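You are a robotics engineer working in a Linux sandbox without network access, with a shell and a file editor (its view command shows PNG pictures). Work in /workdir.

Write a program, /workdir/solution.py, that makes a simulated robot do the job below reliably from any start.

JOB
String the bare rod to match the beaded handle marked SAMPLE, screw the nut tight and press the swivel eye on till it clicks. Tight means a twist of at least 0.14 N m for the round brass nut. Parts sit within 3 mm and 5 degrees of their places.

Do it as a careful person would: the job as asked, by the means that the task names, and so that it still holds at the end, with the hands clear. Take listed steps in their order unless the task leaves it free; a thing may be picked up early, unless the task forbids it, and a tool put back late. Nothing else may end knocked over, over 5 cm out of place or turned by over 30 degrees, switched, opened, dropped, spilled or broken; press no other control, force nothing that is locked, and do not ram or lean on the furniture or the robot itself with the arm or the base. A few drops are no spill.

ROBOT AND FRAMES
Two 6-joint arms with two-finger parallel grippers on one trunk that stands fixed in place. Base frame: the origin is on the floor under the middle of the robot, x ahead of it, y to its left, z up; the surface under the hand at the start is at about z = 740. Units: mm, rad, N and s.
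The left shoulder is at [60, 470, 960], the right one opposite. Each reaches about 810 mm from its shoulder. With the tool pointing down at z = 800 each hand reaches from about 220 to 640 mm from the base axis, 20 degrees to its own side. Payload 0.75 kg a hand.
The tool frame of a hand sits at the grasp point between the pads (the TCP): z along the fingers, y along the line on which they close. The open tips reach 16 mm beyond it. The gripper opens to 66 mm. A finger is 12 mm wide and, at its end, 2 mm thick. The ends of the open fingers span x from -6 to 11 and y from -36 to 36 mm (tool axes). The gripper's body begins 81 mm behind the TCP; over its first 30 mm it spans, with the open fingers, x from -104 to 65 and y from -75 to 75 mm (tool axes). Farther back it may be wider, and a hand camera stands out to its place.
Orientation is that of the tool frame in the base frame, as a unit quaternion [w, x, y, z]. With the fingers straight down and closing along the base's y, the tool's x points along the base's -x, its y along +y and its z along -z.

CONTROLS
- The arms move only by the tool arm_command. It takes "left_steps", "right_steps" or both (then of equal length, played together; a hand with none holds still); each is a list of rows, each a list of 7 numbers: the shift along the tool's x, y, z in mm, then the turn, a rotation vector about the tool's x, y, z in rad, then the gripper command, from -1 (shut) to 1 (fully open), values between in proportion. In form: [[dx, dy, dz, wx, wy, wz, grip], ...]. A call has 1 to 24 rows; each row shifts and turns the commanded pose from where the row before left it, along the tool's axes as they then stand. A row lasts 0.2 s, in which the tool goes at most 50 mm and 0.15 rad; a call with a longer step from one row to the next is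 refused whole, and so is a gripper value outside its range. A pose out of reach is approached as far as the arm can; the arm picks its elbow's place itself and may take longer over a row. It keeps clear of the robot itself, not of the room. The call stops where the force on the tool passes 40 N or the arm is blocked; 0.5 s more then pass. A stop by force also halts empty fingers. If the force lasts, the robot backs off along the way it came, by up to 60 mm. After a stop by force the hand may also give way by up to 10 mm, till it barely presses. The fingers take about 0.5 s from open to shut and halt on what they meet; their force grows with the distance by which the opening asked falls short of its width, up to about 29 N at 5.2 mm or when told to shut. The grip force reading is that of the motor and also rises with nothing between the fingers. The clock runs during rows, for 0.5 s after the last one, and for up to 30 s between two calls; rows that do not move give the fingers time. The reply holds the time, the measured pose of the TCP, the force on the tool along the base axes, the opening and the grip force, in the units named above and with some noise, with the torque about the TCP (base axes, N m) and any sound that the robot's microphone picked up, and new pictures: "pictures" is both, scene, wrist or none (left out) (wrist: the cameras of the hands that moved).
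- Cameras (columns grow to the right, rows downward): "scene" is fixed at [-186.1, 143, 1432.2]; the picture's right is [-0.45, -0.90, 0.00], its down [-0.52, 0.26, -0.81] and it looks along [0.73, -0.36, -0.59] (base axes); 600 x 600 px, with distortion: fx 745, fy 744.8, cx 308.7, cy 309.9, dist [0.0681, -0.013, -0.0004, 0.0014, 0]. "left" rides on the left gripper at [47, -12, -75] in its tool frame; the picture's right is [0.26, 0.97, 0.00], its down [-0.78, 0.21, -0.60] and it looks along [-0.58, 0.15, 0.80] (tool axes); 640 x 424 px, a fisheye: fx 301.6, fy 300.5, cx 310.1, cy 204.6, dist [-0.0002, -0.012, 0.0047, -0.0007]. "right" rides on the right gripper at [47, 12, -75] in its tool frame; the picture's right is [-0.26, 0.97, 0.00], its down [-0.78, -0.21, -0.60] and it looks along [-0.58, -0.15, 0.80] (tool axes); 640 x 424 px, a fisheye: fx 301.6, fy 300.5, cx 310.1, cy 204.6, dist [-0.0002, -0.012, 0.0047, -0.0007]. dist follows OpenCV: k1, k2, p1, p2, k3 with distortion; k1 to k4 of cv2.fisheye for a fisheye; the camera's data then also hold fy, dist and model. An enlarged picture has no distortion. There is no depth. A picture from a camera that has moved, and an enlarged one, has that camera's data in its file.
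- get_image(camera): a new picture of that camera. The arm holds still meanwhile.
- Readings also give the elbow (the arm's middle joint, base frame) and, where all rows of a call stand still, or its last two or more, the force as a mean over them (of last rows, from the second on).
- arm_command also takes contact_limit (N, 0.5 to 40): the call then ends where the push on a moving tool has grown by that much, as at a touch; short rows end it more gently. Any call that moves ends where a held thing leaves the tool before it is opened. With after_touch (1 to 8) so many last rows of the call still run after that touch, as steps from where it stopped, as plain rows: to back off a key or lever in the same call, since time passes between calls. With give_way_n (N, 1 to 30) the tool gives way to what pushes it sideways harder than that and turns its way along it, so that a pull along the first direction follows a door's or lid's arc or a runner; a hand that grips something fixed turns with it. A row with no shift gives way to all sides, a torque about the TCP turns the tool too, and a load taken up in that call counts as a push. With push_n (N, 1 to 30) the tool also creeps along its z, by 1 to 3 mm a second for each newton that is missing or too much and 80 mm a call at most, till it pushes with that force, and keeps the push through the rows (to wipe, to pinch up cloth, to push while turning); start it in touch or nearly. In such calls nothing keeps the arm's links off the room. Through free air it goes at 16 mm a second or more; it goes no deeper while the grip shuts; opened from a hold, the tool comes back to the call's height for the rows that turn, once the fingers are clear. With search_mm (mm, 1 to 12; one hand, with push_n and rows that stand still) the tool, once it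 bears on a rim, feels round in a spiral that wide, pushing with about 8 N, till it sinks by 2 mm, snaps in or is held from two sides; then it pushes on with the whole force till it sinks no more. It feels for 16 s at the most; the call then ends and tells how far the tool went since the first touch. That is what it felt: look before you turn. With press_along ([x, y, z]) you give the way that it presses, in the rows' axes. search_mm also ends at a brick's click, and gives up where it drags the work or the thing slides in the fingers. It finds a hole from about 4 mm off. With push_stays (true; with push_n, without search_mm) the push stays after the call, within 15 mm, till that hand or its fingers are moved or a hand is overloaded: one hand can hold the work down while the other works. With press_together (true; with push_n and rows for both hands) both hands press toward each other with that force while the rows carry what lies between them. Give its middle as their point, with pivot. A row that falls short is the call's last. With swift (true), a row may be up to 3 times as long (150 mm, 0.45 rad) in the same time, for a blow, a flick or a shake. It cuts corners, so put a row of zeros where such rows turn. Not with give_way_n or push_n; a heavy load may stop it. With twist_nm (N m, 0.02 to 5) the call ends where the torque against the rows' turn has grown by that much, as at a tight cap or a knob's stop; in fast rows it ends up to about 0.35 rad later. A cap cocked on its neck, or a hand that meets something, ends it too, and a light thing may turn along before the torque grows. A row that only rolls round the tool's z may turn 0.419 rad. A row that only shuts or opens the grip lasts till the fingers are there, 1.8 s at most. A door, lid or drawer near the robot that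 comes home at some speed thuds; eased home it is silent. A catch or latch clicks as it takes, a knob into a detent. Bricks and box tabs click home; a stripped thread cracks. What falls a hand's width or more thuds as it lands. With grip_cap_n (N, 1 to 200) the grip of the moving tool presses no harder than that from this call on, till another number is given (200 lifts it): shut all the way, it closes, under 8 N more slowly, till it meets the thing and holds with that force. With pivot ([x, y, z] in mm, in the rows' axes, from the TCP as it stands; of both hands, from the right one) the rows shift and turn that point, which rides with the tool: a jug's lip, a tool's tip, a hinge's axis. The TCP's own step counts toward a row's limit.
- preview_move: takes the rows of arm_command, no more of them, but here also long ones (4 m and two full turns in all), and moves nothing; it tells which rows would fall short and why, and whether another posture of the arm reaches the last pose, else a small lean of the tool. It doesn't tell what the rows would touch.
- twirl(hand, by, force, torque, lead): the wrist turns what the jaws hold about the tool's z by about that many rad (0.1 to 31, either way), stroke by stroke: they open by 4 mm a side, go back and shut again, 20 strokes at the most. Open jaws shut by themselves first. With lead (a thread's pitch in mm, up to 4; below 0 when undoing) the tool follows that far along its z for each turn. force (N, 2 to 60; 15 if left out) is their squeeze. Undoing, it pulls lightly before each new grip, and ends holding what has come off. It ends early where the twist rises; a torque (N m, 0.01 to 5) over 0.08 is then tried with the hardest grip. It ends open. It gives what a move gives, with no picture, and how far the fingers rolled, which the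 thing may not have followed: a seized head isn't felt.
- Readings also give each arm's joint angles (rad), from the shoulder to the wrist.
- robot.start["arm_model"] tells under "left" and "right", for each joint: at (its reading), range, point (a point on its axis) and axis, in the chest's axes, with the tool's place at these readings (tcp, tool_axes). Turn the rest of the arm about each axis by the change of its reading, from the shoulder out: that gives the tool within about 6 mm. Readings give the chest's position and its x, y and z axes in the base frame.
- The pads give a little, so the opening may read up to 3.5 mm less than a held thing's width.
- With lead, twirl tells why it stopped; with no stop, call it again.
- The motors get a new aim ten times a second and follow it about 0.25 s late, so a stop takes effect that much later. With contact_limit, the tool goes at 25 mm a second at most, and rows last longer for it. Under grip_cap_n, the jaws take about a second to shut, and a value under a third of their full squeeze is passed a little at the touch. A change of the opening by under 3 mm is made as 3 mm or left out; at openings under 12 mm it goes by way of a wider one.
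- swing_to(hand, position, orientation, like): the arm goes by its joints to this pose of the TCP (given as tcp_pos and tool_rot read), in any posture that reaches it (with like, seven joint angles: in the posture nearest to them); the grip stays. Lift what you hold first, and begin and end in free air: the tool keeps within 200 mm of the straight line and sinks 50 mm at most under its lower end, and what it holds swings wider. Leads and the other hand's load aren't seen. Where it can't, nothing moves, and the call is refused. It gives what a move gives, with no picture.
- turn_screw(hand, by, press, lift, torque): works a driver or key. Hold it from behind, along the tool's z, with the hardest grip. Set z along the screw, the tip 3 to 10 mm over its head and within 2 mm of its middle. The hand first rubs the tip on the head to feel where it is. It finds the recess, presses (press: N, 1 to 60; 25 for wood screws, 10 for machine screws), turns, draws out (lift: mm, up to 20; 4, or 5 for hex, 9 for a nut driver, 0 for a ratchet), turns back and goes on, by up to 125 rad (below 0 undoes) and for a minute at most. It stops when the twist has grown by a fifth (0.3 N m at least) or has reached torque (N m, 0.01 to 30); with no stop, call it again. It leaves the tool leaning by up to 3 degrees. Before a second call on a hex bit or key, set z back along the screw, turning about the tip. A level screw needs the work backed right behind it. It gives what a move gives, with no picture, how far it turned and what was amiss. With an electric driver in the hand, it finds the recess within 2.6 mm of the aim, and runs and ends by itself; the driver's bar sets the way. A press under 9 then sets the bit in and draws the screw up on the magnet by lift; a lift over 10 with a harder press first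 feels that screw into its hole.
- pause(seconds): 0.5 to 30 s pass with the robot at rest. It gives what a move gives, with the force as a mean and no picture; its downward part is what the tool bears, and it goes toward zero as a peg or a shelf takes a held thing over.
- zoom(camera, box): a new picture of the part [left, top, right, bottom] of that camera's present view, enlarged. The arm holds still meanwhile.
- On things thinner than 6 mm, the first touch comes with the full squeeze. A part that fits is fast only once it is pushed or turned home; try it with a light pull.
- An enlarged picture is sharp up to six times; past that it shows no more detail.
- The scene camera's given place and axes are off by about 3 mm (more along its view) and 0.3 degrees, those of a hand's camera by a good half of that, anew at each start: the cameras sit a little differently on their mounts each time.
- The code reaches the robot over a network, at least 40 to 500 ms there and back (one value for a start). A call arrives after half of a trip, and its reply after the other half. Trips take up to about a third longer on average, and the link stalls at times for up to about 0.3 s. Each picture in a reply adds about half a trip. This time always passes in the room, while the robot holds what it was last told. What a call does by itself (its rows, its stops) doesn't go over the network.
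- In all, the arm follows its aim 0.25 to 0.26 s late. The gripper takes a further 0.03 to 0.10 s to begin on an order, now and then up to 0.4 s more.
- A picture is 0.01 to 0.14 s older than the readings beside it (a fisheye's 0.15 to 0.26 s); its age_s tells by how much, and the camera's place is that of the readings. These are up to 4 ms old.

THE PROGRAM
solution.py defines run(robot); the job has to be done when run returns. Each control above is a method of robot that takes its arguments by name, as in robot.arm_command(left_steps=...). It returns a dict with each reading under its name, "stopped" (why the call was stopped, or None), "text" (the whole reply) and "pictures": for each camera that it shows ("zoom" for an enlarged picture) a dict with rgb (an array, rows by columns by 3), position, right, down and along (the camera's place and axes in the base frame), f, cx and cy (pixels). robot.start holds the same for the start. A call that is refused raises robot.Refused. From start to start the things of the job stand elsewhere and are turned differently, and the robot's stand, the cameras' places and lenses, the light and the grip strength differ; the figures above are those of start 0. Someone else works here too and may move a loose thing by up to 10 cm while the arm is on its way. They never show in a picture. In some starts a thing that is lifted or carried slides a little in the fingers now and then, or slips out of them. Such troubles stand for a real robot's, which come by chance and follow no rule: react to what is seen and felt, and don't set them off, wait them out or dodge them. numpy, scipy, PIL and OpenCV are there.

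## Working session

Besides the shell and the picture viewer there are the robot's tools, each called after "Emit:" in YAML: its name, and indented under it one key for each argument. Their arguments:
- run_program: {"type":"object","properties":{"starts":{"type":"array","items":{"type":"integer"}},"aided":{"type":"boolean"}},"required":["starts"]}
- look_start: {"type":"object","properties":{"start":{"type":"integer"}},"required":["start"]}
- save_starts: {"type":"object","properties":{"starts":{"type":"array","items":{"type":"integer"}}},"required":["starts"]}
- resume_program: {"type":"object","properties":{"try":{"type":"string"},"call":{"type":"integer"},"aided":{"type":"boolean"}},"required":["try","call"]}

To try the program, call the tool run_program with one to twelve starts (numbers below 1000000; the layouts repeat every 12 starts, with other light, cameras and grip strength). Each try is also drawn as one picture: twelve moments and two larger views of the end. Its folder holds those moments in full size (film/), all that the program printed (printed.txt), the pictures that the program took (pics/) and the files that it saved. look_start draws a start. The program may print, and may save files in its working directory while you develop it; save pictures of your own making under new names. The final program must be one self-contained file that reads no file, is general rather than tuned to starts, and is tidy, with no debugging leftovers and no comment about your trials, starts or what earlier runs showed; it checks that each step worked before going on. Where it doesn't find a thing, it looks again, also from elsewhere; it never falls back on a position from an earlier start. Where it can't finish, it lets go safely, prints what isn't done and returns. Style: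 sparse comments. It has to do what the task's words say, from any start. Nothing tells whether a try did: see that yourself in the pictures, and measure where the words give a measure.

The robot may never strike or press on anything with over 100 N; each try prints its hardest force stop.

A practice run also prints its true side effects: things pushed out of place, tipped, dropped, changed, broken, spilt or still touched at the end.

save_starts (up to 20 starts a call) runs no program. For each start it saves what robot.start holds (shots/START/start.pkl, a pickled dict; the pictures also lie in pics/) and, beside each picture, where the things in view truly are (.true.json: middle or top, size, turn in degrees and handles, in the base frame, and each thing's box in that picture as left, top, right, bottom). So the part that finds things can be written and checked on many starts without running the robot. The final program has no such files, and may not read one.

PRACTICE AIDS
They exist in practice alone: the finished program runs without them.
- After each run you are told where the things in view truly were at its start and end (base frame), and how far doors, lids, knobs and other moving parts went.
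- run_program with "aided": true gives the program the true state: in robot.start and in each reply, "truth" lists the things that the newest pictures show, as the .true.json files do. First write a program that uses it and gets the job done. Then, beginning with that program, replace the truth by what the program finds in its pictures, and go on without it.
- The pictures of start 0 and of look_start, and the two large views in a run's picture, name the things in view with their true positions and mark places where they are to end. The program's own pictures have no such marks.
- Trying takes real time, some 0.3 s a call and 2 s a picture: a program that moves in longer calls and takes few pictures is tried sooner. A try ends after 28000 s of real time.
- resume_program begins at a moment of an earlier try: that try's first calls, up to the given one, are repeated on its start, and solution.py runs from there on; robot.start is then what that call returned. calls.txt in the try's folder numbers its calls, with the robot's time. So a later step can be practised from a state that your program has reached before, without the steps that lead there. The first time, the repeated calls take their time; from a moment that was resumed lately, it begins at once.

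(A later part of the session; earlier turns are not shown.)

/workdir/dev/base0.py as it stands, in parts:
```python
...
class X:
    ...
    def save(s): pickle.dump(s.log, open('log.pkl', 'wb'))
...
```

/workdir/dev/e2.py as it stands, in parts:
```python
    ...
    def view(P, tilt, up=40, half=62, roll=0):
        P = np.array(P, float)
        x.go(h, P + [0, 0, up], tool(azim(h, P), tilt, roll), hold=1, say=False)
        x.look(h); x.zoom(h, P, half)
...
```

View /workdir/tmp/a.png

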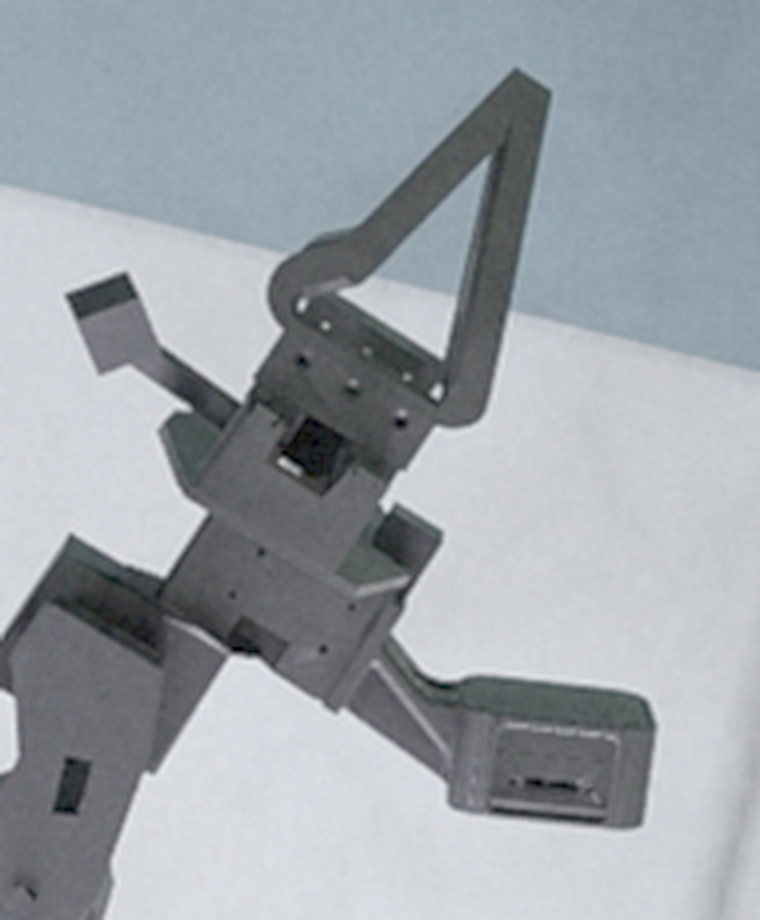

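```bash
cd /workdir && python3 -c "
import pickle
L=pickle.load(open('runs/004_start0/log.pkl','rb'))
print('\n'.join(l for l in L[10][3]['text'].split('\n') if not l.startswith(('left','chest')))); print(L[10][3].keys())
"
mkdir -p src && cat > src/a_head.py <<'E'
"""Strings a bare rod like the SAMPLE handle, screws the nut tight and presses the swivel eye on."""
import cv2
import numpy as np
from scipy.spatial.transform import Rotation

UP = np.array([0.0, 0.0, 1.0])
BENCH = 740.0


def unit(v):
    v = np.asarray(v, float)
    return v / np.maximum(np.linalg.norm(v, axis=-1, keepdims=True), 1e-12)


def norm(v):
    return float(np.linalg.norm(v))


def turn(vector):
    return cv2.Rodrigues(np.asarray(vector, float))[0]


def turn_of(matrix):
    return Rotation.from_matrix(matrix).as_rotvec()


def angle(a, b):
    return float(np.arccos(np.clip(unit(a) @ unit(b), -1, 1)))


def swing(a, b):
    """The least rotation that takes direction a to direction b."""
    axis = np.cross(a, b)
    if norm(axis) < 1e-9:
        axis = np.cross(a, [0.6, 0.8, 0.1])
    return turn(unit(axis) * angle(a, b))


def heading(azimuth):
    return np.array([np.cos(azimuth), np.sin(azimuth), 0.0])


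class Pose:
    def __init__(self, p, R=None):
        self.p = np.array(p, float)
        self.R = np.eye(3) if R is None else np.array(R, float)

    def __call__(self, points):
        return np.asarray(points, float) @ self.R.T + self.p

    def __matmul__(self, other):
        return Pose(self(other.p), self.R @ other.R)

    def inverse(self):
        return Pose(-self.R.T @ self.p, self.R.T)

    def shifted(self, by):
        return Pose(self.p + by, self.R)

    def turned(self, R, about=None):
        about = self.p if about is None else about
        return Pose(about + R @ (self.p - about), R @ self.R)

    @property
    def z(self):
        return self.R[:, 2]


E
cat > src/b_cam.py <<'E'
# ---------------------------------------------------------------- pictures

class View:
    """A picture with its camera model."""

    def __init__(self, picture, pose=None):
        self.rgb = np.ascontiguousarray(picture["rgb"], np.uint8)
        self.size = np.array(self.rgb.shape[1::-1])
        u, _, v = np.linalg.svd(np.column_stack([picture[k] for k in ("right", "down", "along")]))
        self.pose = pose or Pose(picture["position"], u @ v)
        self.f = np.array([picture["f"], picture.get("fy", picture["f"])])
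        self.c = np.array([picture["cx"], picture["cy"]]) - PIXEL_ORIGIN
        self.fisheye = picture.get("model") == "fisheye"
        self.k = np.array(picture.get("dist", np.zeros(5)), float)
        self.layers = {}

    def project(self, points):
        c = (np.asarray(points, float) - self.pose.p) @ self.pose.R
        k = self.k
        if self.fisheye:
            r = np.maximum(np.hypot(c[..., 0], c[..., 1]), 1e-9)
            t = np.minimum(np.arctan2(r, c[..., 2]), 1.7)
            t2 = t * t
            xy = c[..., :2] * (t * (1 + t2 * (k[0] + t2 * (k[1] + t2 * (k[2] + t2 * k[3])))) / r)[..., None]
        else:
            xy = c[..., :2] / np.maximum(c[..., 2:], 1.0)
            if k.any():
                x, y = xy[..., 0], xy[..., 1]
                r2 = np.minimum(x * x + y * y, 1.0)
                s = 1 + r2 * (k[0] + r2 * (k[1] + r2 * k[4]))
                xy = np.stack([x * s + 2 * k[2] * x * y + k[3] * (r2 + 2 * x * x),
                               y * s + 2 * k[3] * x * y + k[2] * (r2 + 2 * y * y)], -1)
        return xy * self.f + self.c

    def rays(self, pixels):
        xy = (np.asarray(pixels, float) - self.c) / self.f
        flat = xy.reshape(-1, 1, 2)
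        if self.fisheye:
            flat = cv2.fisheye.undistortPoints(flat, np.eye(3), self.k)
        elif self.k.any():
            flat = cv2.undistortPoints(flat, np.eye(3), self.k)
        xy = flat.reshape(xy.shape)
        return unit(np.concatenate([xy, np.ones_like(xy[..., :1])], -1)) @ self.pose.R.T

    def on_level(self, pixels, z):
        d = self.rays(pixels)
        return self.pose.p + d * (z - self.pose.p[2]) / np.minimum(d[..., 2:], -1e-3)

    def shows(self, pixels, margin=2):
        inside = np.all((pixels >= margin) & (pixels <= self.size - 1 - margin), -1)
        if self.fisheye:
            inside &= np.linalg.norm(pixels - self.size / 2, axis=-1) < self.size[0] / 2 - 12 - margin
        return inside

    def scale(self, point):
        """Pixels per millimetre at a point."""
        across = swing(UP, point - self.pose.p)[:, :2].T
        return float(np.sqrt(abs(np.linalg.det(self.project(point + across) - self.project(point))))) + 1e-6

    def slopes(self, blur):
        """Colour gradients along x and y, as step heights at the given blur."""
        level = max(0, int(round(2 * np.log2(max(blur, 1e-3)))))
        if level not in self.layers:
            sigma = 0.9 * 2 ** (level / 2)
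            r, g, b = np.moveaxis(np.sqrt(self.rgb.astype(np.float32) + 6) * 20, -1, 0)
            soft = cv2.GaussianBlur(np.dstack([(r + g + b) / 3, r - g, (r + g) / 2 - b]), (0, 0), sigma)
            gain = np.hypot(sigma, 0.8) * 2.5 / 8
            self.layers[level] = [cv2.Sobel(soft, -1, dx, 1 - dx, scale=gain) for dx in (1, 0)]
        return self.layers[level]


def sample(image, pixels):
    pixels = np.asarray(pixels, np.float32)
    grid = pixels if pixels.ndim == 3 else pixels.reshape(1, -1, 2)
    out = cv2.remap(image, grid, None, cv2.INTER_LINEAR, borderMode=cv2.BORDER_REPLICATE)
    return out.reshape(pixels.shape[:-1] + image.shape[2:])


PIXEL_ORIGIN = 0.5


E
cat > src/c_shapes.py <<'E'
# ---------------------------------------------------------------- shapes and their outlines

def circle(radius, z, count=64):
    a = np.arange(count) * 2 * np.pi / count
    c, s = np.cos(a), np.sin(a)
    return np.column_stack([radius * c, radius * s, np.full(count, z)]), np.column_stack([-s, c, 0 * a])


class Turned:
    """A convex turned part; the profile (radius, z) runs from the lower mouth of its bore to the upper."""
    free_turns = 2

    def __init__(self, profile, sharp=None, bore=3.3, sink=1.2):
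        self.profile = np.array(profile, float)
        self.radius = self.profile[:, 0].max()
        self.foot, self.top = self.profile[0, 1], self.profile[-1, 1]
        self.height = self.top - self.foot
        self.extent = float(np.linalg.norm(self.profile, axis=1).max())
        self.bore, self.sink = bore, sink
        self.normals = unit(np.diff(self.profile, axis=0)[:, ::-1] * [1, -1])
        self.sharp = np.ones(len(profile), bool) if sharp is None else np.isin(np.arange(len(profile)), sharp)
        rings = [circle(r, z) for r, z in self.profile]
        self.rings, self.tangents = np.array([r[0] for r in rings]), rings[0][1]

    def outline(self, eye):
        """Visible edges from eye (part's frame): points, tangents and whether each is on the silhouette."""
        radial = eye[0] * self.tangents[:, 1] - eye[1] * self.tangents[:, 0]
        n, start = self.normals, self.profile[:-1]
        front = n[:, :1] * (radial - start[:, :1]) + n[:, 1:] * (eye[2] - start[:, 1:]) > 0
        below, above = np.vstack([front[:1], front]), np.vstack([front, front[-1:]])
        rim = below != above
        crease = below & above & self.sharp[:, None]
        crease[[0, -1], ::2] = False
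        i, j = np.nonzero(rim | crease)
        points, tangents, outer = [self.rings[i, j]], [self.tangents[j]], [rim[i, j]]
        away, bearing = np.hypot(eye[0], eye[1]) + 1e-9, np.arctan2(eye[1], eye[0])
        for k in np.nonzero(front.any(1) & ~front.all(1))[0]:
            a, b = self.profile[k], self.profile[k + 1]
            half = np.arccos(np.clip((a[0] + n[k, 1] / n[k, 0] * (a[1] - eye[2])) / away, -1, 1))
            count = int(norm(b - a) * away / norm(eye) + 0.5)
            rz = a + (np.arange(count)[:, None] + 0.5) / max(count, 1) * (b - a)
            for side in (-half, half) if count else ():
                lift = np.array([heading(bearing + side), UP])
                points.append(rz @ lift)
                tangents.append(np.tile(unit(b - a) @ lift, (count, 1)))
                outer.append(np.ones(count, bool))
        for end, sign in ((0, -1), (-1, 1)):
            mouth, z = self.profile[end]
            over = sign * (eye[2] - z)
            if self.bore and over > 0:
                p, t = circle(self.bore, z - sign * self.sink, 24)
                through = p[:, :2] + (eye[:2] - p[:, :2]) * self.sink / (over + self.sink)
                seen = np.linalg.norm(through, axis=1) < mouth - 0.2
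                points.append(p[seen])
                tangents.append(t[seen])
                outer.append(np.zeros(seen.sum(), bool))
        return np.vstack(points), np.vstack(tangents), np.concatenate(outer)


class Eye:
    """The swivel eye: a socket about the origin, open toward -z, under a ring in the xz plane."""
    free_turns = 3

    def __init__(self, radius=7.5, height=14.0, ring=9.5, wire=2.5, centre=17.5, chamfer=0.8, mouth=4.2):
        h = height / 2
        self.socket = Turned([(mouth, -h), (radius - chamfer, -h), (radius, chamfer - h),
                              (radius, h - chamfer), (radius - chamfer, h), (0, h)], sharp=range(5), bore=0)
        self.radius, self.ring, self.wire, self.centre = radius, ring, wire, centre
        self.foot, self.top = -h, centre + ring + wire
        self.height = self.top - self.foot
        self.extent = self.top

    def outline(self, eye):
        points, tangents, outer = self.socket.outline(eye)
        core, along = (v[:, [0, 2, 1]] for v in circle(self.ring, 0, 48))
        core = core + self.centre * UP
        sight = unit(eye - points)
        offset = core[None] - points[:, None]
        ahead = np.maximum(np.einsum("ijk,ik->ij", offset, sight), 0)
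        seen = ((offset ** 2).sum(-1) - ahead ** 2).min(1) > (self.wire + 0.1) ** 2
        aside = self.wire * unit(np.cross(along, eye - core))
        wire, along = np.vstack([core + aside, core - aside]), np.vstack([along, along])
        sight = unit(eye - wire)
        walk = wire[:, None] + sight[:, None] * np.arange(0, 36, 1.5)[:, None]
        in_socket = (np.hypot(walk[..., 0], walk[..., 1]) < self.radius + 0.2) & (abs(walk[..., 2]) < 0.2 - self.foot)
        in_ring = np.hypot(np.hypot(walk[..., 0], walk[..., 2] - self.centre) - self.ring, walk[..., 1]) < self.wire - 0.1
        clear = ~(in_socket | in_ring).any(1)
        return (np.vstack([points[seen], wire[clear]]), np.vstack([tangents[seen], along[clear]]),
                np.concatenate([outer[seen], np.ones(clear.sum(), bool)]))


def rounded(radius, height, corner, mouth=4.5):
    a = np.linspace(0, np.pi / 2, 7)
    upper = [(radius - corner + corner * np.cos(t), height / 2 - corner + corner * np.sin(t)) for t in a]
    upper.append((mouth, height / 2))
    return Turned([(r, -z) for r, z in upper[::-1]] + upper, sharp=(0, 2 * len(upper) - 1))


def chamfered(radius, height, chamfer, mouth=4.5, **bore):
    upper = [(radius, height / 2 - chamfer), (radius - chamfer, height / 2), (mouth, height / 2)]
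    return Turned([(r, -z) for r, z in upper[::-1]] + upper, **bore)


SHAPES = {
    "bead": rounded(13.0, 18.0, 6.0),
    "long": rounded(13.0, 30.0, 5.0),
    "spacer": chamfered(12.0, 8.0, 0.8),
    "nut": chamfered(10.0, 9.0, 0.8, 4.0, bore=3.0, sink=1.0),
    "cup": Turned([(4.5, -6), (8, -6), (11.5, -2), (11.5, 5.2), (10.7, 6), (4.5, 6)]),
    "eye": Eye(),
}


def edge_profile(view, pixels, normals, offsets, blur):
    """Height of the colour step across each normal at each offset along it."""
    grid = pixels[:, None] + normals[:, None] * offsets[:, None]
    gx, gy = (sample(g, grid) for g in view.slopes(blur))
    nx, ny = normals[:, None, :1], normals[:, None, 1:]
    across, along = ((gx * nx + gy * ny) ** 2).sum(-1), ((gx * ny - gy * nx) ** 2).sum(-1)
    return np.sqrt(np.maximum(across - 3 * along, 0))


def drawn(view, shape, pose):
    points, tangents, outer = shape.outline(pose.R.T @ (view.pose.p - pose.p))
    points = pose(points)
    pixels = view.project(points)
    normals = unit(view.project(points + 0.1 * tangents @ pose.R.T) - pixels)[:, ::-1] * [1, -1]
    return points, pixels, normals, outer


def match_edges(view, shape, pose, reach):
    """For each outline point: its place, the offset to the edge in the picture (mm), a weight, and the offset's slope."""
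    points, pixels, normals, outer = drawn(view, shape, pose)
    scale = view.scale(pose.p)
    span = max(reach * scale, 2.0)
    offsets = np.linspace(-span, span, 15)
    height = edge_profile(view, pixels, normals, offsets, span / 7)
    left, mid, right = height[:, :-2], height[:, 1:-1], height[:, 2:]
    merit = mid / (mid + 12) * ((mid >= left) & (mid > right)) * np.exp(-(offsets[1:-1] / span) ** 2)
    pick = np.arange(len(points)), merit.argmax(1)
    bend = np.maximum(2 * mid[pick] - left[pick] - right[pick], 1e-6)
    shift = offsets[1:-1][pick[1]] + np.clip((right[pick] - left[pick]) / (2 * bend), -0.5, 0.5) * span / 7
    weight = mid[pick] ** 2 / (mid[pick] ** 2 + 36) * (merit[pick] > 0) * view.shows(pixels)
    slope = np.einsum("kij,ij->ik", view.project(points + 0.1 * np.eye(3)[:, None]) - pixels, normals) / (0.1 * scale)
    return points, shift / scale, weight, slope


def fit(view, shape, pose, reaches=(3, 2, 1.4, 1, 0.7, 0.5, 0.35, 0.35), depth_slack=20.0, turn_slack=0.3):
    """Moves a shape's pose until its outline lies on the picture's edges."""
    start = pose
    sight = unit(pose.p - view.pose.p)
    for reach in reaches:
        points, offset, weight, slope = match_edges(view, shape, pose, reach)
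        axes = pose.R[:, :shape.free_turns]
        J = np.hstack([slope, np.cross(points - pose.p, slope) @ axes])
        noise = max(reach, 2 / view.scale(pose.p)) / 4
        prior = np.diag([1e-3] * 3 + [turn_slack ** -2] * shape.free_turns)
        prior[:3, :3] += np.outer(sight, sight) / depth_slack ** 2
        gone = np.concatenate([pose.p - start.p, cv2.Rodrigues(pose.R @ start.R.T)[0].ravel() @ axes])
        step = np.zeros(len(gone))
        for wide in (3, 1.5, 1):
            w = weight / (1 + ((offset - J @ step) / (wide * noise)) ** 2) ** 2 / (3 * noise) ** 2
            step = np.linalg.solve(J.T * w @ J + prior, J.T * w @ offset - prior @ gone)
        pose = Pose(pose.p + step[:3], turn(axes @ step[3:]) @ pose.R)
    return pose


def support(view, shape, pose):
    """The share of a shape's outline that lies on edges."""
    tolerance = max(0.15, 0.8 / view.scale(pose.p))
    _, offset, weight, _ = match_edges(view, shape, pose, 3 * tolerance)
    return float(np.mean(weight * np.exp(-0.5 * (offset / tolerance) ** 2)))


E
cat > dev/vis.py <<'E'
import sys, json, glob, pickle, os
import numpy as np, cv2
from PIL import Image
np.set_printoptions(precision=2, suppress=True, linewidth=200)
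_src = ''.join(open(f).read() for f in sorted(glob.glob('/workdir/src/*.py')))
open('/workdir/tmp/_sol.py', 'w').write(_src)
exec(compile(_src, '/workdir/tmp/_sol.py', 'exec'))
def pic(path):
    path = path[:-4] if path.endswith('.png') else path
    d = json.load(open(path + '.json')); d['rgb'] = np.asarray(Image.open(path + '.png').convert('RGB')); return d
def load(path): return View(pic(path))
def overlay(view, items, size=None, crop=None):
    im = view.rgb.copy(); k = 2
    im = cv2.resize(im, None, fx=k, fy=k, interpolation=cv2.INTER_CUBIC)
    for shape, pose in items:
        _, px, _, outer = drawn(view, shape, pose)
        for p, o in zip((px + 0.5) * k - 0.5, outer):
            if np.abs(p).max() < 5000: cv2.circle(im, (int(p[0] * 16), int(p[1] * 16)), 40, (255, 0, 255) if o else (0, 255, 255), -1, cv2.LINE_AA, 4)
    if crop:
        c = view.project(items[0][1].p) * k; r = crop * view.scale(items[0][1].p) * k
        im = cv2.getRectSubPix(im, (int(2 * r), int(2 * r)), tuple(float(x) for x in c))
    if size: im = cv2.resize(im, (size, int(size * im.shape[0] / im.shape[1])), interpolation=cv2.INTER_AREA)
    return im
def label(im, text):
    im = np.ascontiguousarray(im)
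    for i, t in enumerate(text.split('\n')):
        cv2.putText(im, t, (3, 13 + 14 * i), 0, 0.42, (0, 0, 0), 3, cv2.LINE_AA); cv2.putText(im, t, (3, 13 + 14 * i), 0, 0.42, (255, 255, 0), 1, cv2.LINE_AA)
    return im
def mosaic(ims, cols, out='/workdir/tmp/a.png'):
    h = max(i.shape[0] for i in ims); w = max(i.shape[1] for i in ims)
    W = np.zeros((h * -(-len(ims) // cols), w * cols, 3), np.uint8)
    for k, i in enumerate(ims): W[k // cols * h:k // cols * h + i.shape[0], k % cols * w:k % cols * w + i.shape[1]] = i
    Image.fromarray(W).save(out)
E
cat > tmp/t1.py <<'E'
import sys; sys.path.insert(0,'dev')
from vis import *
import time
A='runs/003_start0/pics/'; B='runs/004_start0/pics/'
k=640/520; flip=turn([np.pi,0,0])
def eyeR(az): 
    z=-heading(az)*np.cos(.227)-UP*np.sin(.227); x=unit(np.cross(UP,z)); return np.column_stack([x,np.cross(z,x),z])
C=[(A+'069','cup',(239*k,288*k),754,flip),(A+'076','cup',(244*k,292*k),754,flip),(B+'053','cup',(312,272),746,None),
(A+'083','bead',(236*k,288*k),757,None),(A+'089','bead',(248*k,285*k),757,None),(B+'054','bead',(300,282),749,None),(B+'055','bead',(304,268),757,None),
(A+'096','long',(240*k,290*k),763,None),(A+'103','long',(248*k,285*k),763,None),
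(B+'007','spacer',(295,358),744,None),(B+'010','spacer',(301,369),744,None),(B+'051','spacer',(298,277),744,None),(B+'052','nut',(308,274),744.5,None),
(A+'126','eye',(80*k,282*k),749,eyeR(-.8)),(A+'136','eye',(280*k,450*k),749,eyeR(-.8)),(B+'056','eye',(405,272),749,eyeR(-.8))]
if __name__=='__main__':
  ims=[];out=[]
  for f,kind,uv,z,R in C:
    v=load(f+'_zoom'); s=SHAPES[kind]; p0=v.on_level(np.array(uv),z); t=time.time()
    best=None
    for RR in ([eyeR(a) for a in np.arange(0,6.28,.3)] if kind=='eye' else [R]):
        p=fit(v,s,fit(v,s,Pose(p0,RR),(4,4,3,3),turn_slack=.1)); sc=support(v,s,p)
        if best is None or sc>best[0]: best=(sc,p)
    sc,p=best
    print(f[-3:],kind,p.p,p.z,round(sc,2),round(time.time()-t,2)); out.append((f,kind,p.p,p.R))
    ims.append(overlay(v,[(s,p)],400,crop=s.extent*1.15))
  mosaic(ims,4); pickle.dump(out,open('tmp/fits.pkl','wb'))
E
python3 tmp/t1.py
```

```text
t: 9.4
right_tcp_pos: [287.8, -363.0, 795.8]
right_tool_rot: [0.209, -0.21, 0.954, 0.037]
right_wrist_force: [-0.9, 2.0, -4.4]
right_moment: [0.01, -0.2, 0.04]
right_opening: 66.0
right_gripper_force: 0.0
right_joint angles: [0.463, 0.017, 0.0, 2.768, 0.405, -0.077, -0.382]
right_elbow: [118.1, -441.0, 1259.1]
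right hand out of reach, approached as far as the arm can: row 1 (row 1: the arm can't take that pose from this posture; short by 4.0 mm and 0.017 rad)
right joints allow a turn about the tool's z of: [2.618, -2.618]
dict_keys(['stopped', 'text', 't', 'left_tcp_pos', 'left_tool_rot', 'left_wrist_force', 'left_moment', 'left_opening', 'left_gripper_force', 'left_joint angles', 'left_elbow', 'right_tcp_pos', 'right_tool_rot', 'right_wrist_force', 'right_moment', 'right_opening', 'right_gripper_force', 'right_joint angles', 'right_elbow', 'right hand out of reach, approached as far as the arm can', "right joints allow a turn about the tool's z of", 'chest position', 'chest axes', 'truth', 'pictures'])
069 cup [ 454.96 -527.39  756.95] [-0.   -0.01 -1.  ] 0.84 0.15
076 cup [ 454.21 -527.22  756.33] [-0.   -0.03 -1.  ] 0.86 0.09
053 cup [ 616.22 -253.99  773.26] [-0.02  0.01  1.  ] 0.73 0.06
083 bead [ 442.67 -401.99  762.57] [-0.  0.  1.] 0.75 0.09
089 bead [ 442.22 -401.69  759.38] [-0.01  0.03  1.  ] 0.74 0.1
054 bead [ 605.96 -201.62  773.39] [-0.03  0.    1.  ] 0.59 0.05
055 bead [ 436.09 -118.42  795.66] [-0.02  0.01  1.  ] 0.74 0.07
096 long [ 590.52 -466.17  765.62] [0.   0.01 1.  ] 0.74 0.09
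103 long [ 591.31 -466.31  763.95] [-0.01  0.03  1.  ] 0.65 0.1
007 spacer [ 294.87 -387.16  746.84] [-0.  0.  1.] 0.93 0.06
010 spacer [ 294.06 -387.36  746.13] [-0.01  0.02  1.  ] 0.91 0.1
051 spacer [ 538.4  -329.39  760.15] [-0.02  0.01  1.  ] 0.5 0.04
052 nut [ 572.99 -258.22  750.1 ] [-0. -0.  1.] 0.84 0.05
126 eye [562.21  62.51 753.7 ] [ 0.65  0.74 -0.15] 0.47 0.48
136 eye [566.93  61.23 752.26] [ 0.69  0.7  -0.19] 0.47 0.46
056 eye [563.71  68.32 754.66] [ 0.65  0.74 -0.18] 0.5 0.44
```

View /workdir/tmp/a.png

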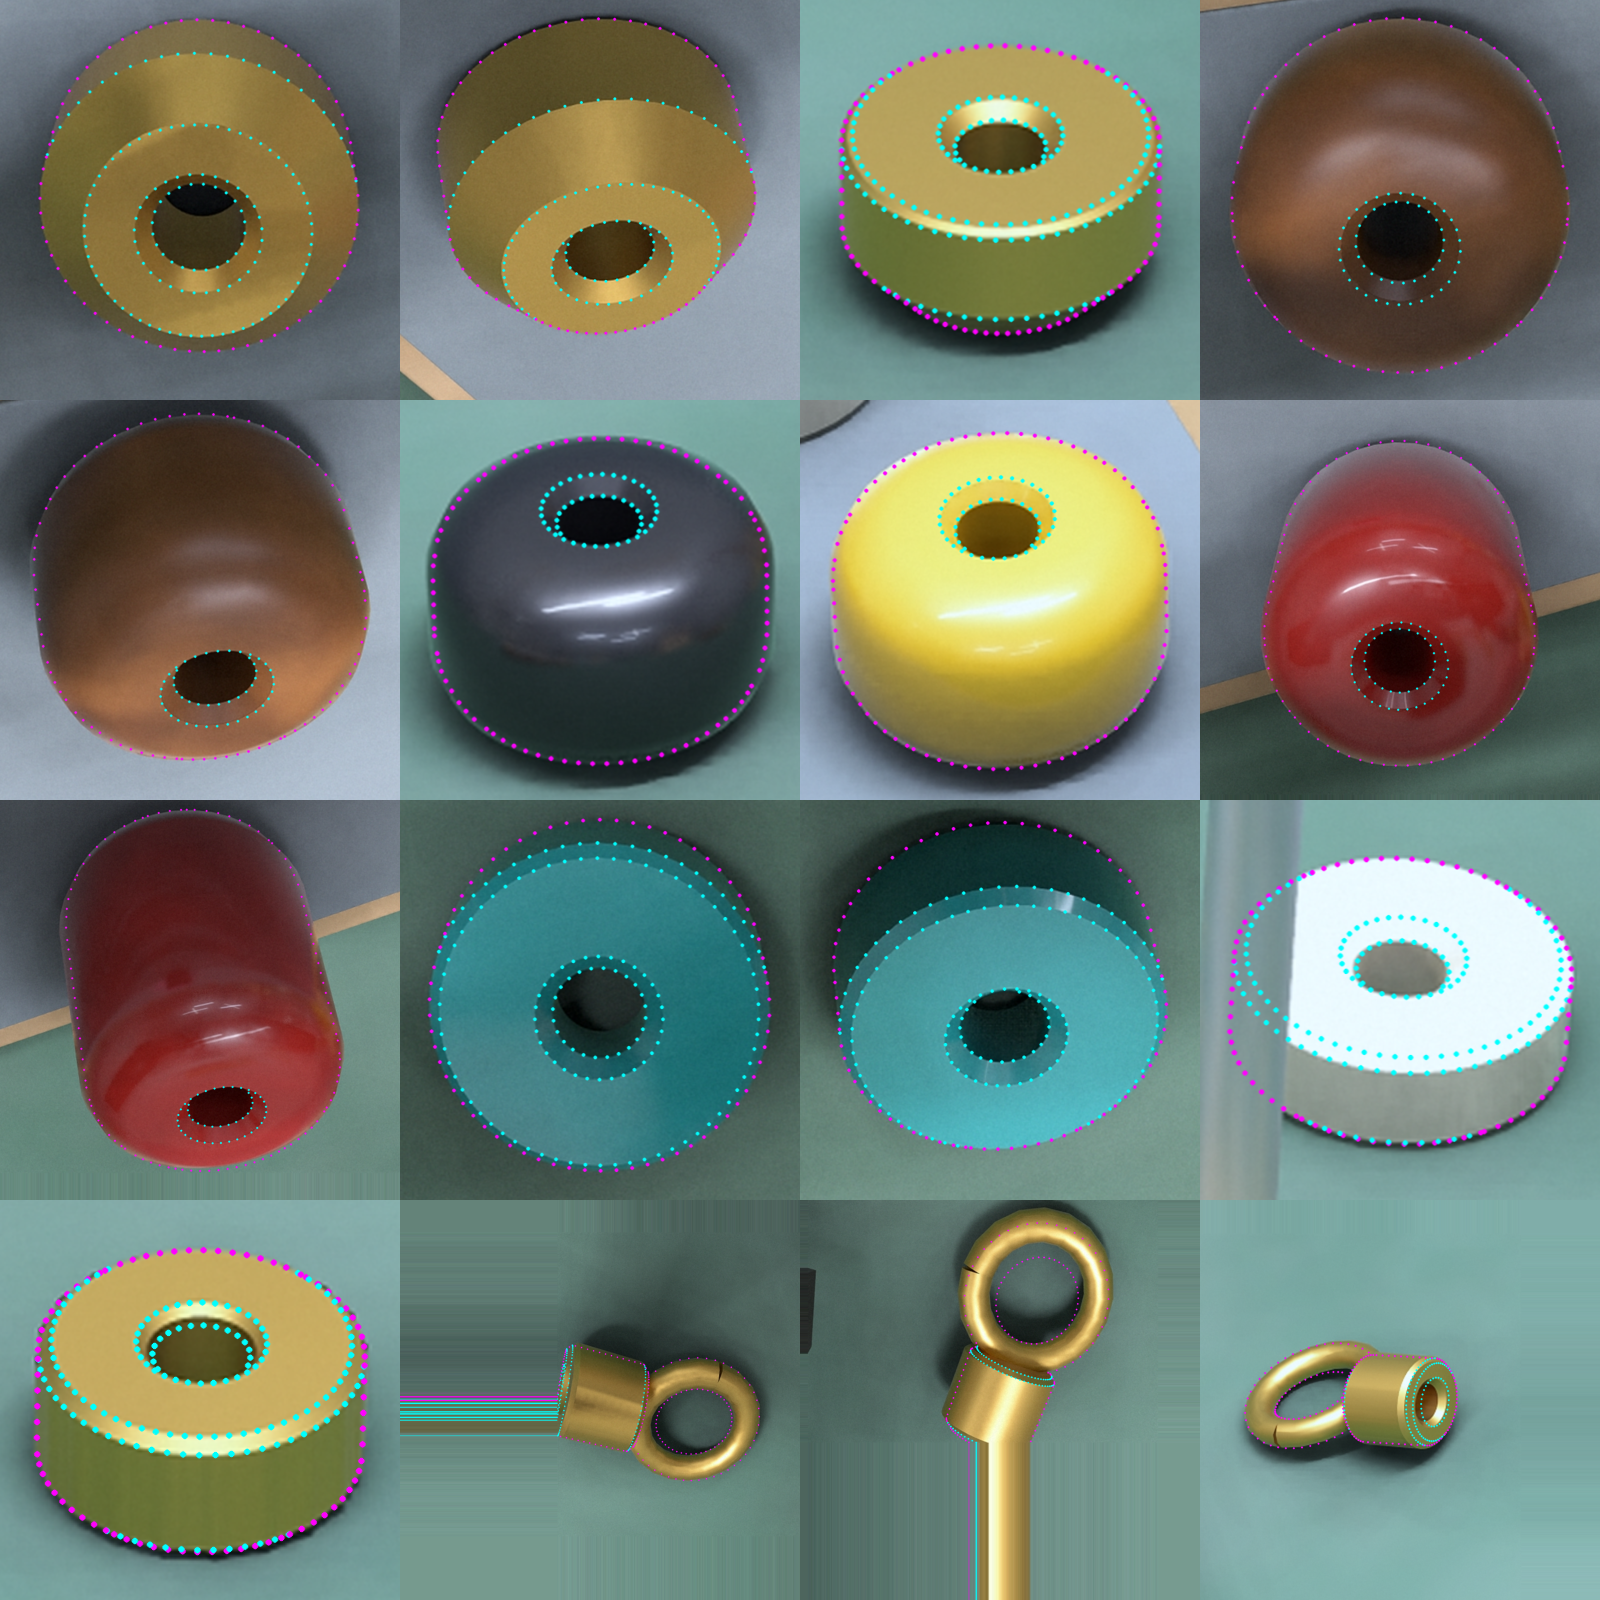

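```bash
cd /workdir
cat > tmp/t2.py <<'E'
import sys; sys.path.insert(0,'dev')
from vis import *
from scipy.optimize import minimize
F=pickle.load(open('tmp/fits.pkl','rb'))
def opt(kind,make,x0,use=None):
    D=[[load(f+'_zoom'),Pose(p,R)] for f,k,p,R in F if k==kind and (use is None or f[-3:] in use)]
    def cost(x,tol):
        s=make(*x); c=0
        for d in D:
            p=fit(d[0],s,d[1],(3*tol,3*tol,2*tol),depth_slack=50)
            _,o,w,_=match_edges(d[0],s,p,3*tol); c+=np.mean(w*np.exp(-.5*(o/tol)**2))
        return -c/len(D)
    x=np.array(x0,float)
    for tol in (.35,.15):
        r=minimize(cost,x,args=(tol,),method='Nelder-Mead',options=dict(initial_simplex=np.vstack([x,x+np.eye(len(x))*tol]),maxfev=200)); x=r.x
        for d in D: d[1]=fit(d[0],make(*x),d[1],(1,.7,.5,.4),depth_slack=50)
    print(kind,x,r.fun,[(d[1].p,d[1].z) for d in D])
opt('eye',lambda *a:Eye(7.5,*a),[14,10.4,2.3,18.2,.8,4.2])
opt('bead',lambda h,c,m:rounded(13,h,c,m),[18,6,4.5],('083','089'))
opt('long',lambda h,c,m:rounded(13,h,c,m),[30,5,4.5])
opt('spacer',lambda h,c,m,b,s:chamfered(12,h,c,m,bore=b,sink=s),[8,.8,4.5,3.3,1.2],('007','010'))
opt('nut',lambda h,c,m,b,s:chamfered(10,h,c,m,bore=b,sink=s),[9,.8,4.,3.2,.8])
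opt('cup',lambda a,b,h,m,bo:Turned([(m,-h),(a,-h),(11.5,b),(11.5,h-.8),(10.7,h),(m,h)],bore=bo),[8,-2,6,4.5,3.3],('069','076'))
E
python3 tmp/t2.py
```

```text
eye [13.41 10.26  2.42 18.34  0.81  4.42] -0.5620459722573738 [(array([562.66,  61.94, 753.16]), array([ 0.65,  0.75, -0.12])), (array([566.84,  62.71, 754.46]), array([ 0.68,  0.7 , -0.24])), (array([557.46,  68.87, 760.57]), array([ 0.71,  0.66, -0.25]))]
bead [16.94  5.43  4.4 ] -0.8715230247288276 [(array([ 442.56, -402.01,  762.85]), array([0.01, 0.01, 1.  ])), (array([ 440.94, -401.72,  760.71]), array([0.01, 0.03, 1.  ]))]
long [27.93  5.49  4.38] -0.8876805120806472 [(array([ 589.33, -465.8 ,  768.92]), array([0.01, 0.01, 1.  ])), (array([ 587.77, -465.75,  767.23]), array([0.01, 0.03, 1.  ]))]
spacer [7.75 0.78 4.51 3.31 1.17] -0.9341361268876798 [(array([ 294.84, -387.16,  746.99]), array([0., 0., 1.])), (array([ 293.95, -387.37,  746.34]), array([-0.01,  0.02,  1.  ]))]
nut [9.08 0.83 3.96 3.36 0.7 ] -0.9028606978352856 [(array([ 573.26, -258.37,  749.84]), array([-0., -0.,  1.]))]
cup [ 8.15 -2.06  5.94  4.48  3.31] -0.9267285615630776 [(array([ 454.99, -527.41,  756.82]), array([-0.  , -0.01, -1.  ])), (array([ 454.12, -527.2 ,  756.36]), array([-0.01, -0.03, -1.  ]))]
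```

```bash
cd /workdir && sed -i '/^opt(/d' tmp/t2.py && cat >> tmp/t2.py <<'E'
def gen(H):
    def make(R,m,*d):
        c=5.5; a=np.linspace(0,np.pi/2,7)
        up=[(R,H/2-c+d[0])]+[(R-c+(c+e)*np.cos(t),H/2-c+(c+e)*np.sin(t)) for t,e in zip(a[1:],d[1:])]+[(m,H/2)]
        return Turned([(r,-z) for r,z in up[::-1]]+up,sharp=(0,2*len(up)-1))
    return make
def ell(n):
  def make(H,a_,b_,m,bo,sk):
        R=13.5; a=np.linspace(0,np.pi/2,n)
        up=[(R-a_+a_*np.cos(t),H/2-b_+b_*np.sin(t)) for t in a]+[(m,H/2)]
        return Turned([(r,-z) for r,z in up[::-1]]+up,sharp=(0,2*len(up)-1),bore=bo,sink=sk)
  return make
for n in (4,5,7):
  opt('bead',ell(n),[18,6,6,4.5,3.3,1.2],('083','089'))
  opt('long',ell(n),[30,6,6,4.5,3.3,1.2])
E
python3 tmp/t2.py; python3 - <<'E'
import sys; sys.path.insert(0,'/workdir/dev')
from vis import *
F=pickle.load(open('/workdir/tmp/fits.pkl','rb'))
ims=[]
for f,k,p,R in F:
    if k=='eye':
        v=load('/workdir/'+f+'_zoom'); s=Eye(7.5,13.5,10.4,2.4,18.3,.8,4.3); q=fit(v,s,Pose(p,R)); print(q.p,q.z,support(v,s,q))
        ims.append(overlay(v,[(s,q)],640))
mosaic(ims,3)
E
```

```text
bead [17.68  7.07  5.04  4.54  3.33  1.26] -0.9218675768287602 [(array([ 444.31, -402.19,  758.9 ]), array([0.01, 0.01, 1.  ])), (array([ 443.88, -401.69,  758.24]), array([-0.01,  0.03,  1.  ]))]
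long [29.33  7.33  4.91  4.52  3.32  1.21] -0.9445352665120884 [(array([ 591.16, -466.35,  764.61]), array([0.  , 0.01, 1.  ])), (array([ 590.86, -466.3 ,  764.53]), array([-0.01,  0.04,  1.  ]))]
bead [18.05  6.48  5.61  4.53  3.33  1.27] -0.8644446895694461 [(array([ 444.27, -402.18,  758.89]), array([0.  , 0.01, 1.  ])), (array([ 444.07, -401.72,  757.89]), array([-0.01,  0.03,  1.  ]))]
long [29.47  6.4   5.55  4.52  3.32  1.2 ] -0.887033037270007 [(array([ 591.05, -466.31,  764.78]), array([0.  , 0.01, 1.  ])), (array([ 590.77, -466.29,  764.43]), array([0.  , 0.03, 1.  ]))]
bead [17.89  6.19  6.01  4.53  3.32  1.25] -0.8843071527123697 [(array([ 444.16, -402.17,  759.26]), array([-0.  ,  0.01,  1.  ])), (array([ 443.72, -401.71,  758.23]), array([-0.01,  0.03,  1.  ]))]
long [29.48  6.56  5.66  4.51  3.31  1.18] -0.9048809776982298 [(array([ 591.03, -466.31,  764.92]), array([-0.  ,  0.01,  1.  ])), (array([ 590.82, -466.3 ,  764.43]), array([-0.  ,  0.03,  1.  ]))]
[564.33  60.62 750.49] [ 0.66  0.72 -0.21] 0.5352958810773218
[566.86  62.47 753.98] [ 0.68  0.7  -0.22] 0.6522863004049009
[557.21  69.04 760.23] [ 0.72  0.65 -0.24] 0.6043298043892372
```

View /workdir/tmp/a.png

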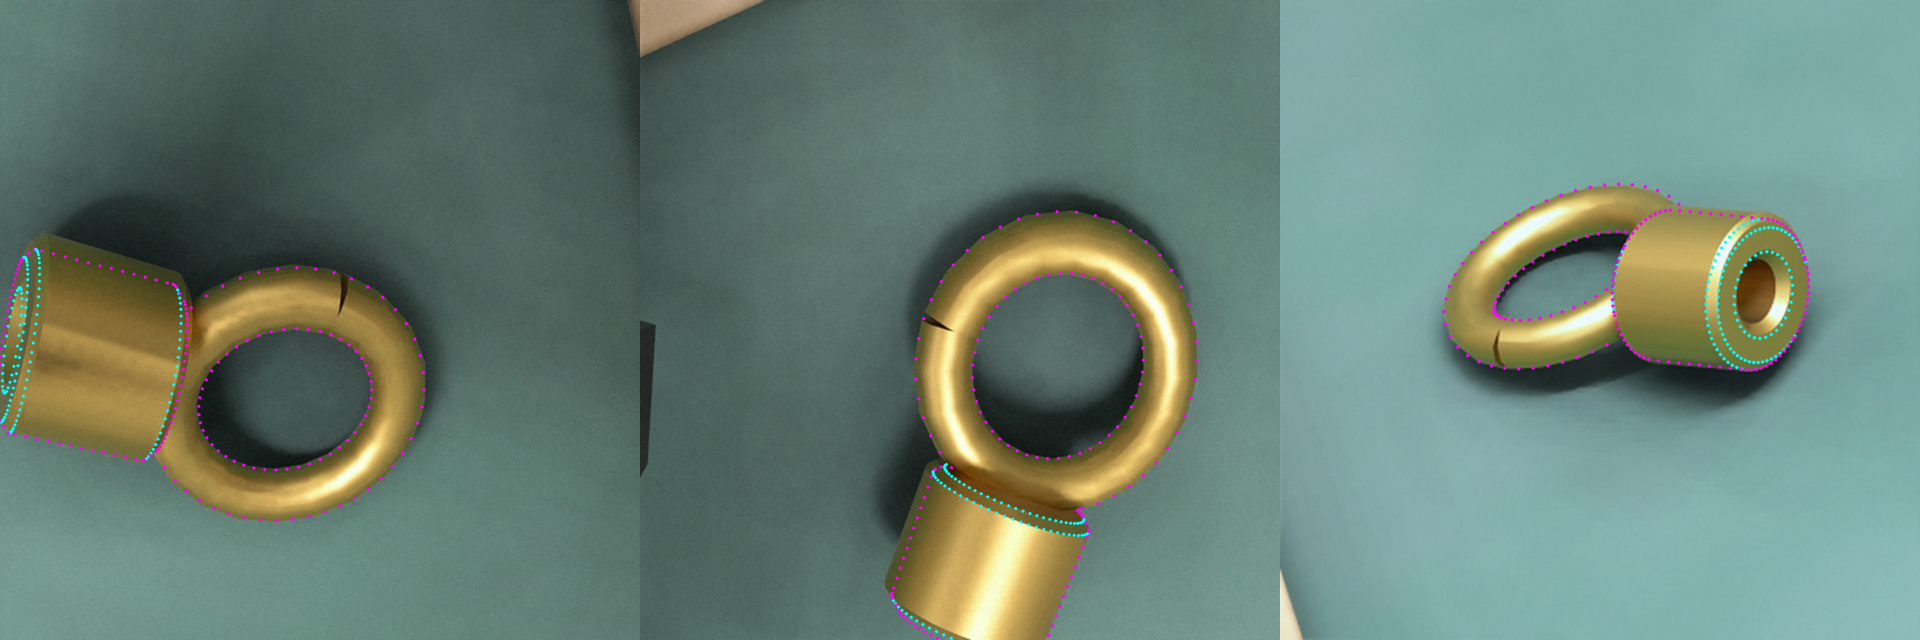

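```bash
cd /workdir && sed -i '/^def gen/,$d' tmp/t2.py && cat >> tmp/t2.py <<'E'
def poly(H,z0,r1,z1,r2,z2,r3):
    up=[(13.5,H/2-z0),(r1,H/2-z1),(r2,H/2-z2),(r3,H/2),(4.5,H/2)]
    return Turned([(r,-z) for r,z in up[::-1]]+up,sharp=(0,2*len(up)-1))
opt('bead',poly,[17.8,5,12.55,2.5,10,.7,6.3],('083','089'))
opt('long',poly,[29.5,5,12.55,2.5,10,.7,6.3])
opt('eye',lambda r,h,w,c,ch,m:Eye(r,h,10.,w,c,ch,m),[7.9,13.5,2.2,17.6,.8,4.3])
opt('eye',lambda r,h,w,c,ch,m:Eye(r,h,10.,w,c,ch,m),[8,14,2.2,18,.8,4.3])
E
python3 tmp/t2.py
```

```text
bead [17.71  5.2  12.48  2.47 10.01  0.96  6.33] -0.9210455507657751 [(array([ 444.18, -402.18,  759.18]), array([0.  , 0.01, 1.  ])), (array([ 443.78, -401.69,  758.3 ]), array([-0.01,  0.03,  1.  ]))]
long [29.33  5.13 12.44  2.37 10.26  0.97  6.37] -0.9484615424641758 [(array([ 591.06, -466.32,  764.83]), array([0.  , 0.01, 1.  ])), (array([ 590.79, -466.29,  764.57]), array([-0.01,  0.04,  1.  ]))]
eye [ 7.87 12.88  2.39 17.93  0.82  4.21] -0.7807339667399917 [(array([562.27,  62.5 , 753.37]), array([ 0.69,  0.69, -0.21])), (array([566.85,  63.63, 754.58]), array([ 0.69,  0.69, -0.21])), (array([556.  ,  69.07, 761.53]), array([ 0.7 ,  0.68, -0.22]))]
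eye [ 8.04 13.15  2.46 18.52  0.83  4.27] -0.6603289078571678 [(array([563.11,  61.41, 751.47]), array([ 0.67,  0.73, -0.14])), (array([566.82,  62.13, 752.39]), array([ 0.69,  0.69, -0.21])), (array([571.2 ,  67.57, 747.78]), array([ 0.7 ,  0.68, -0.22]))]
```

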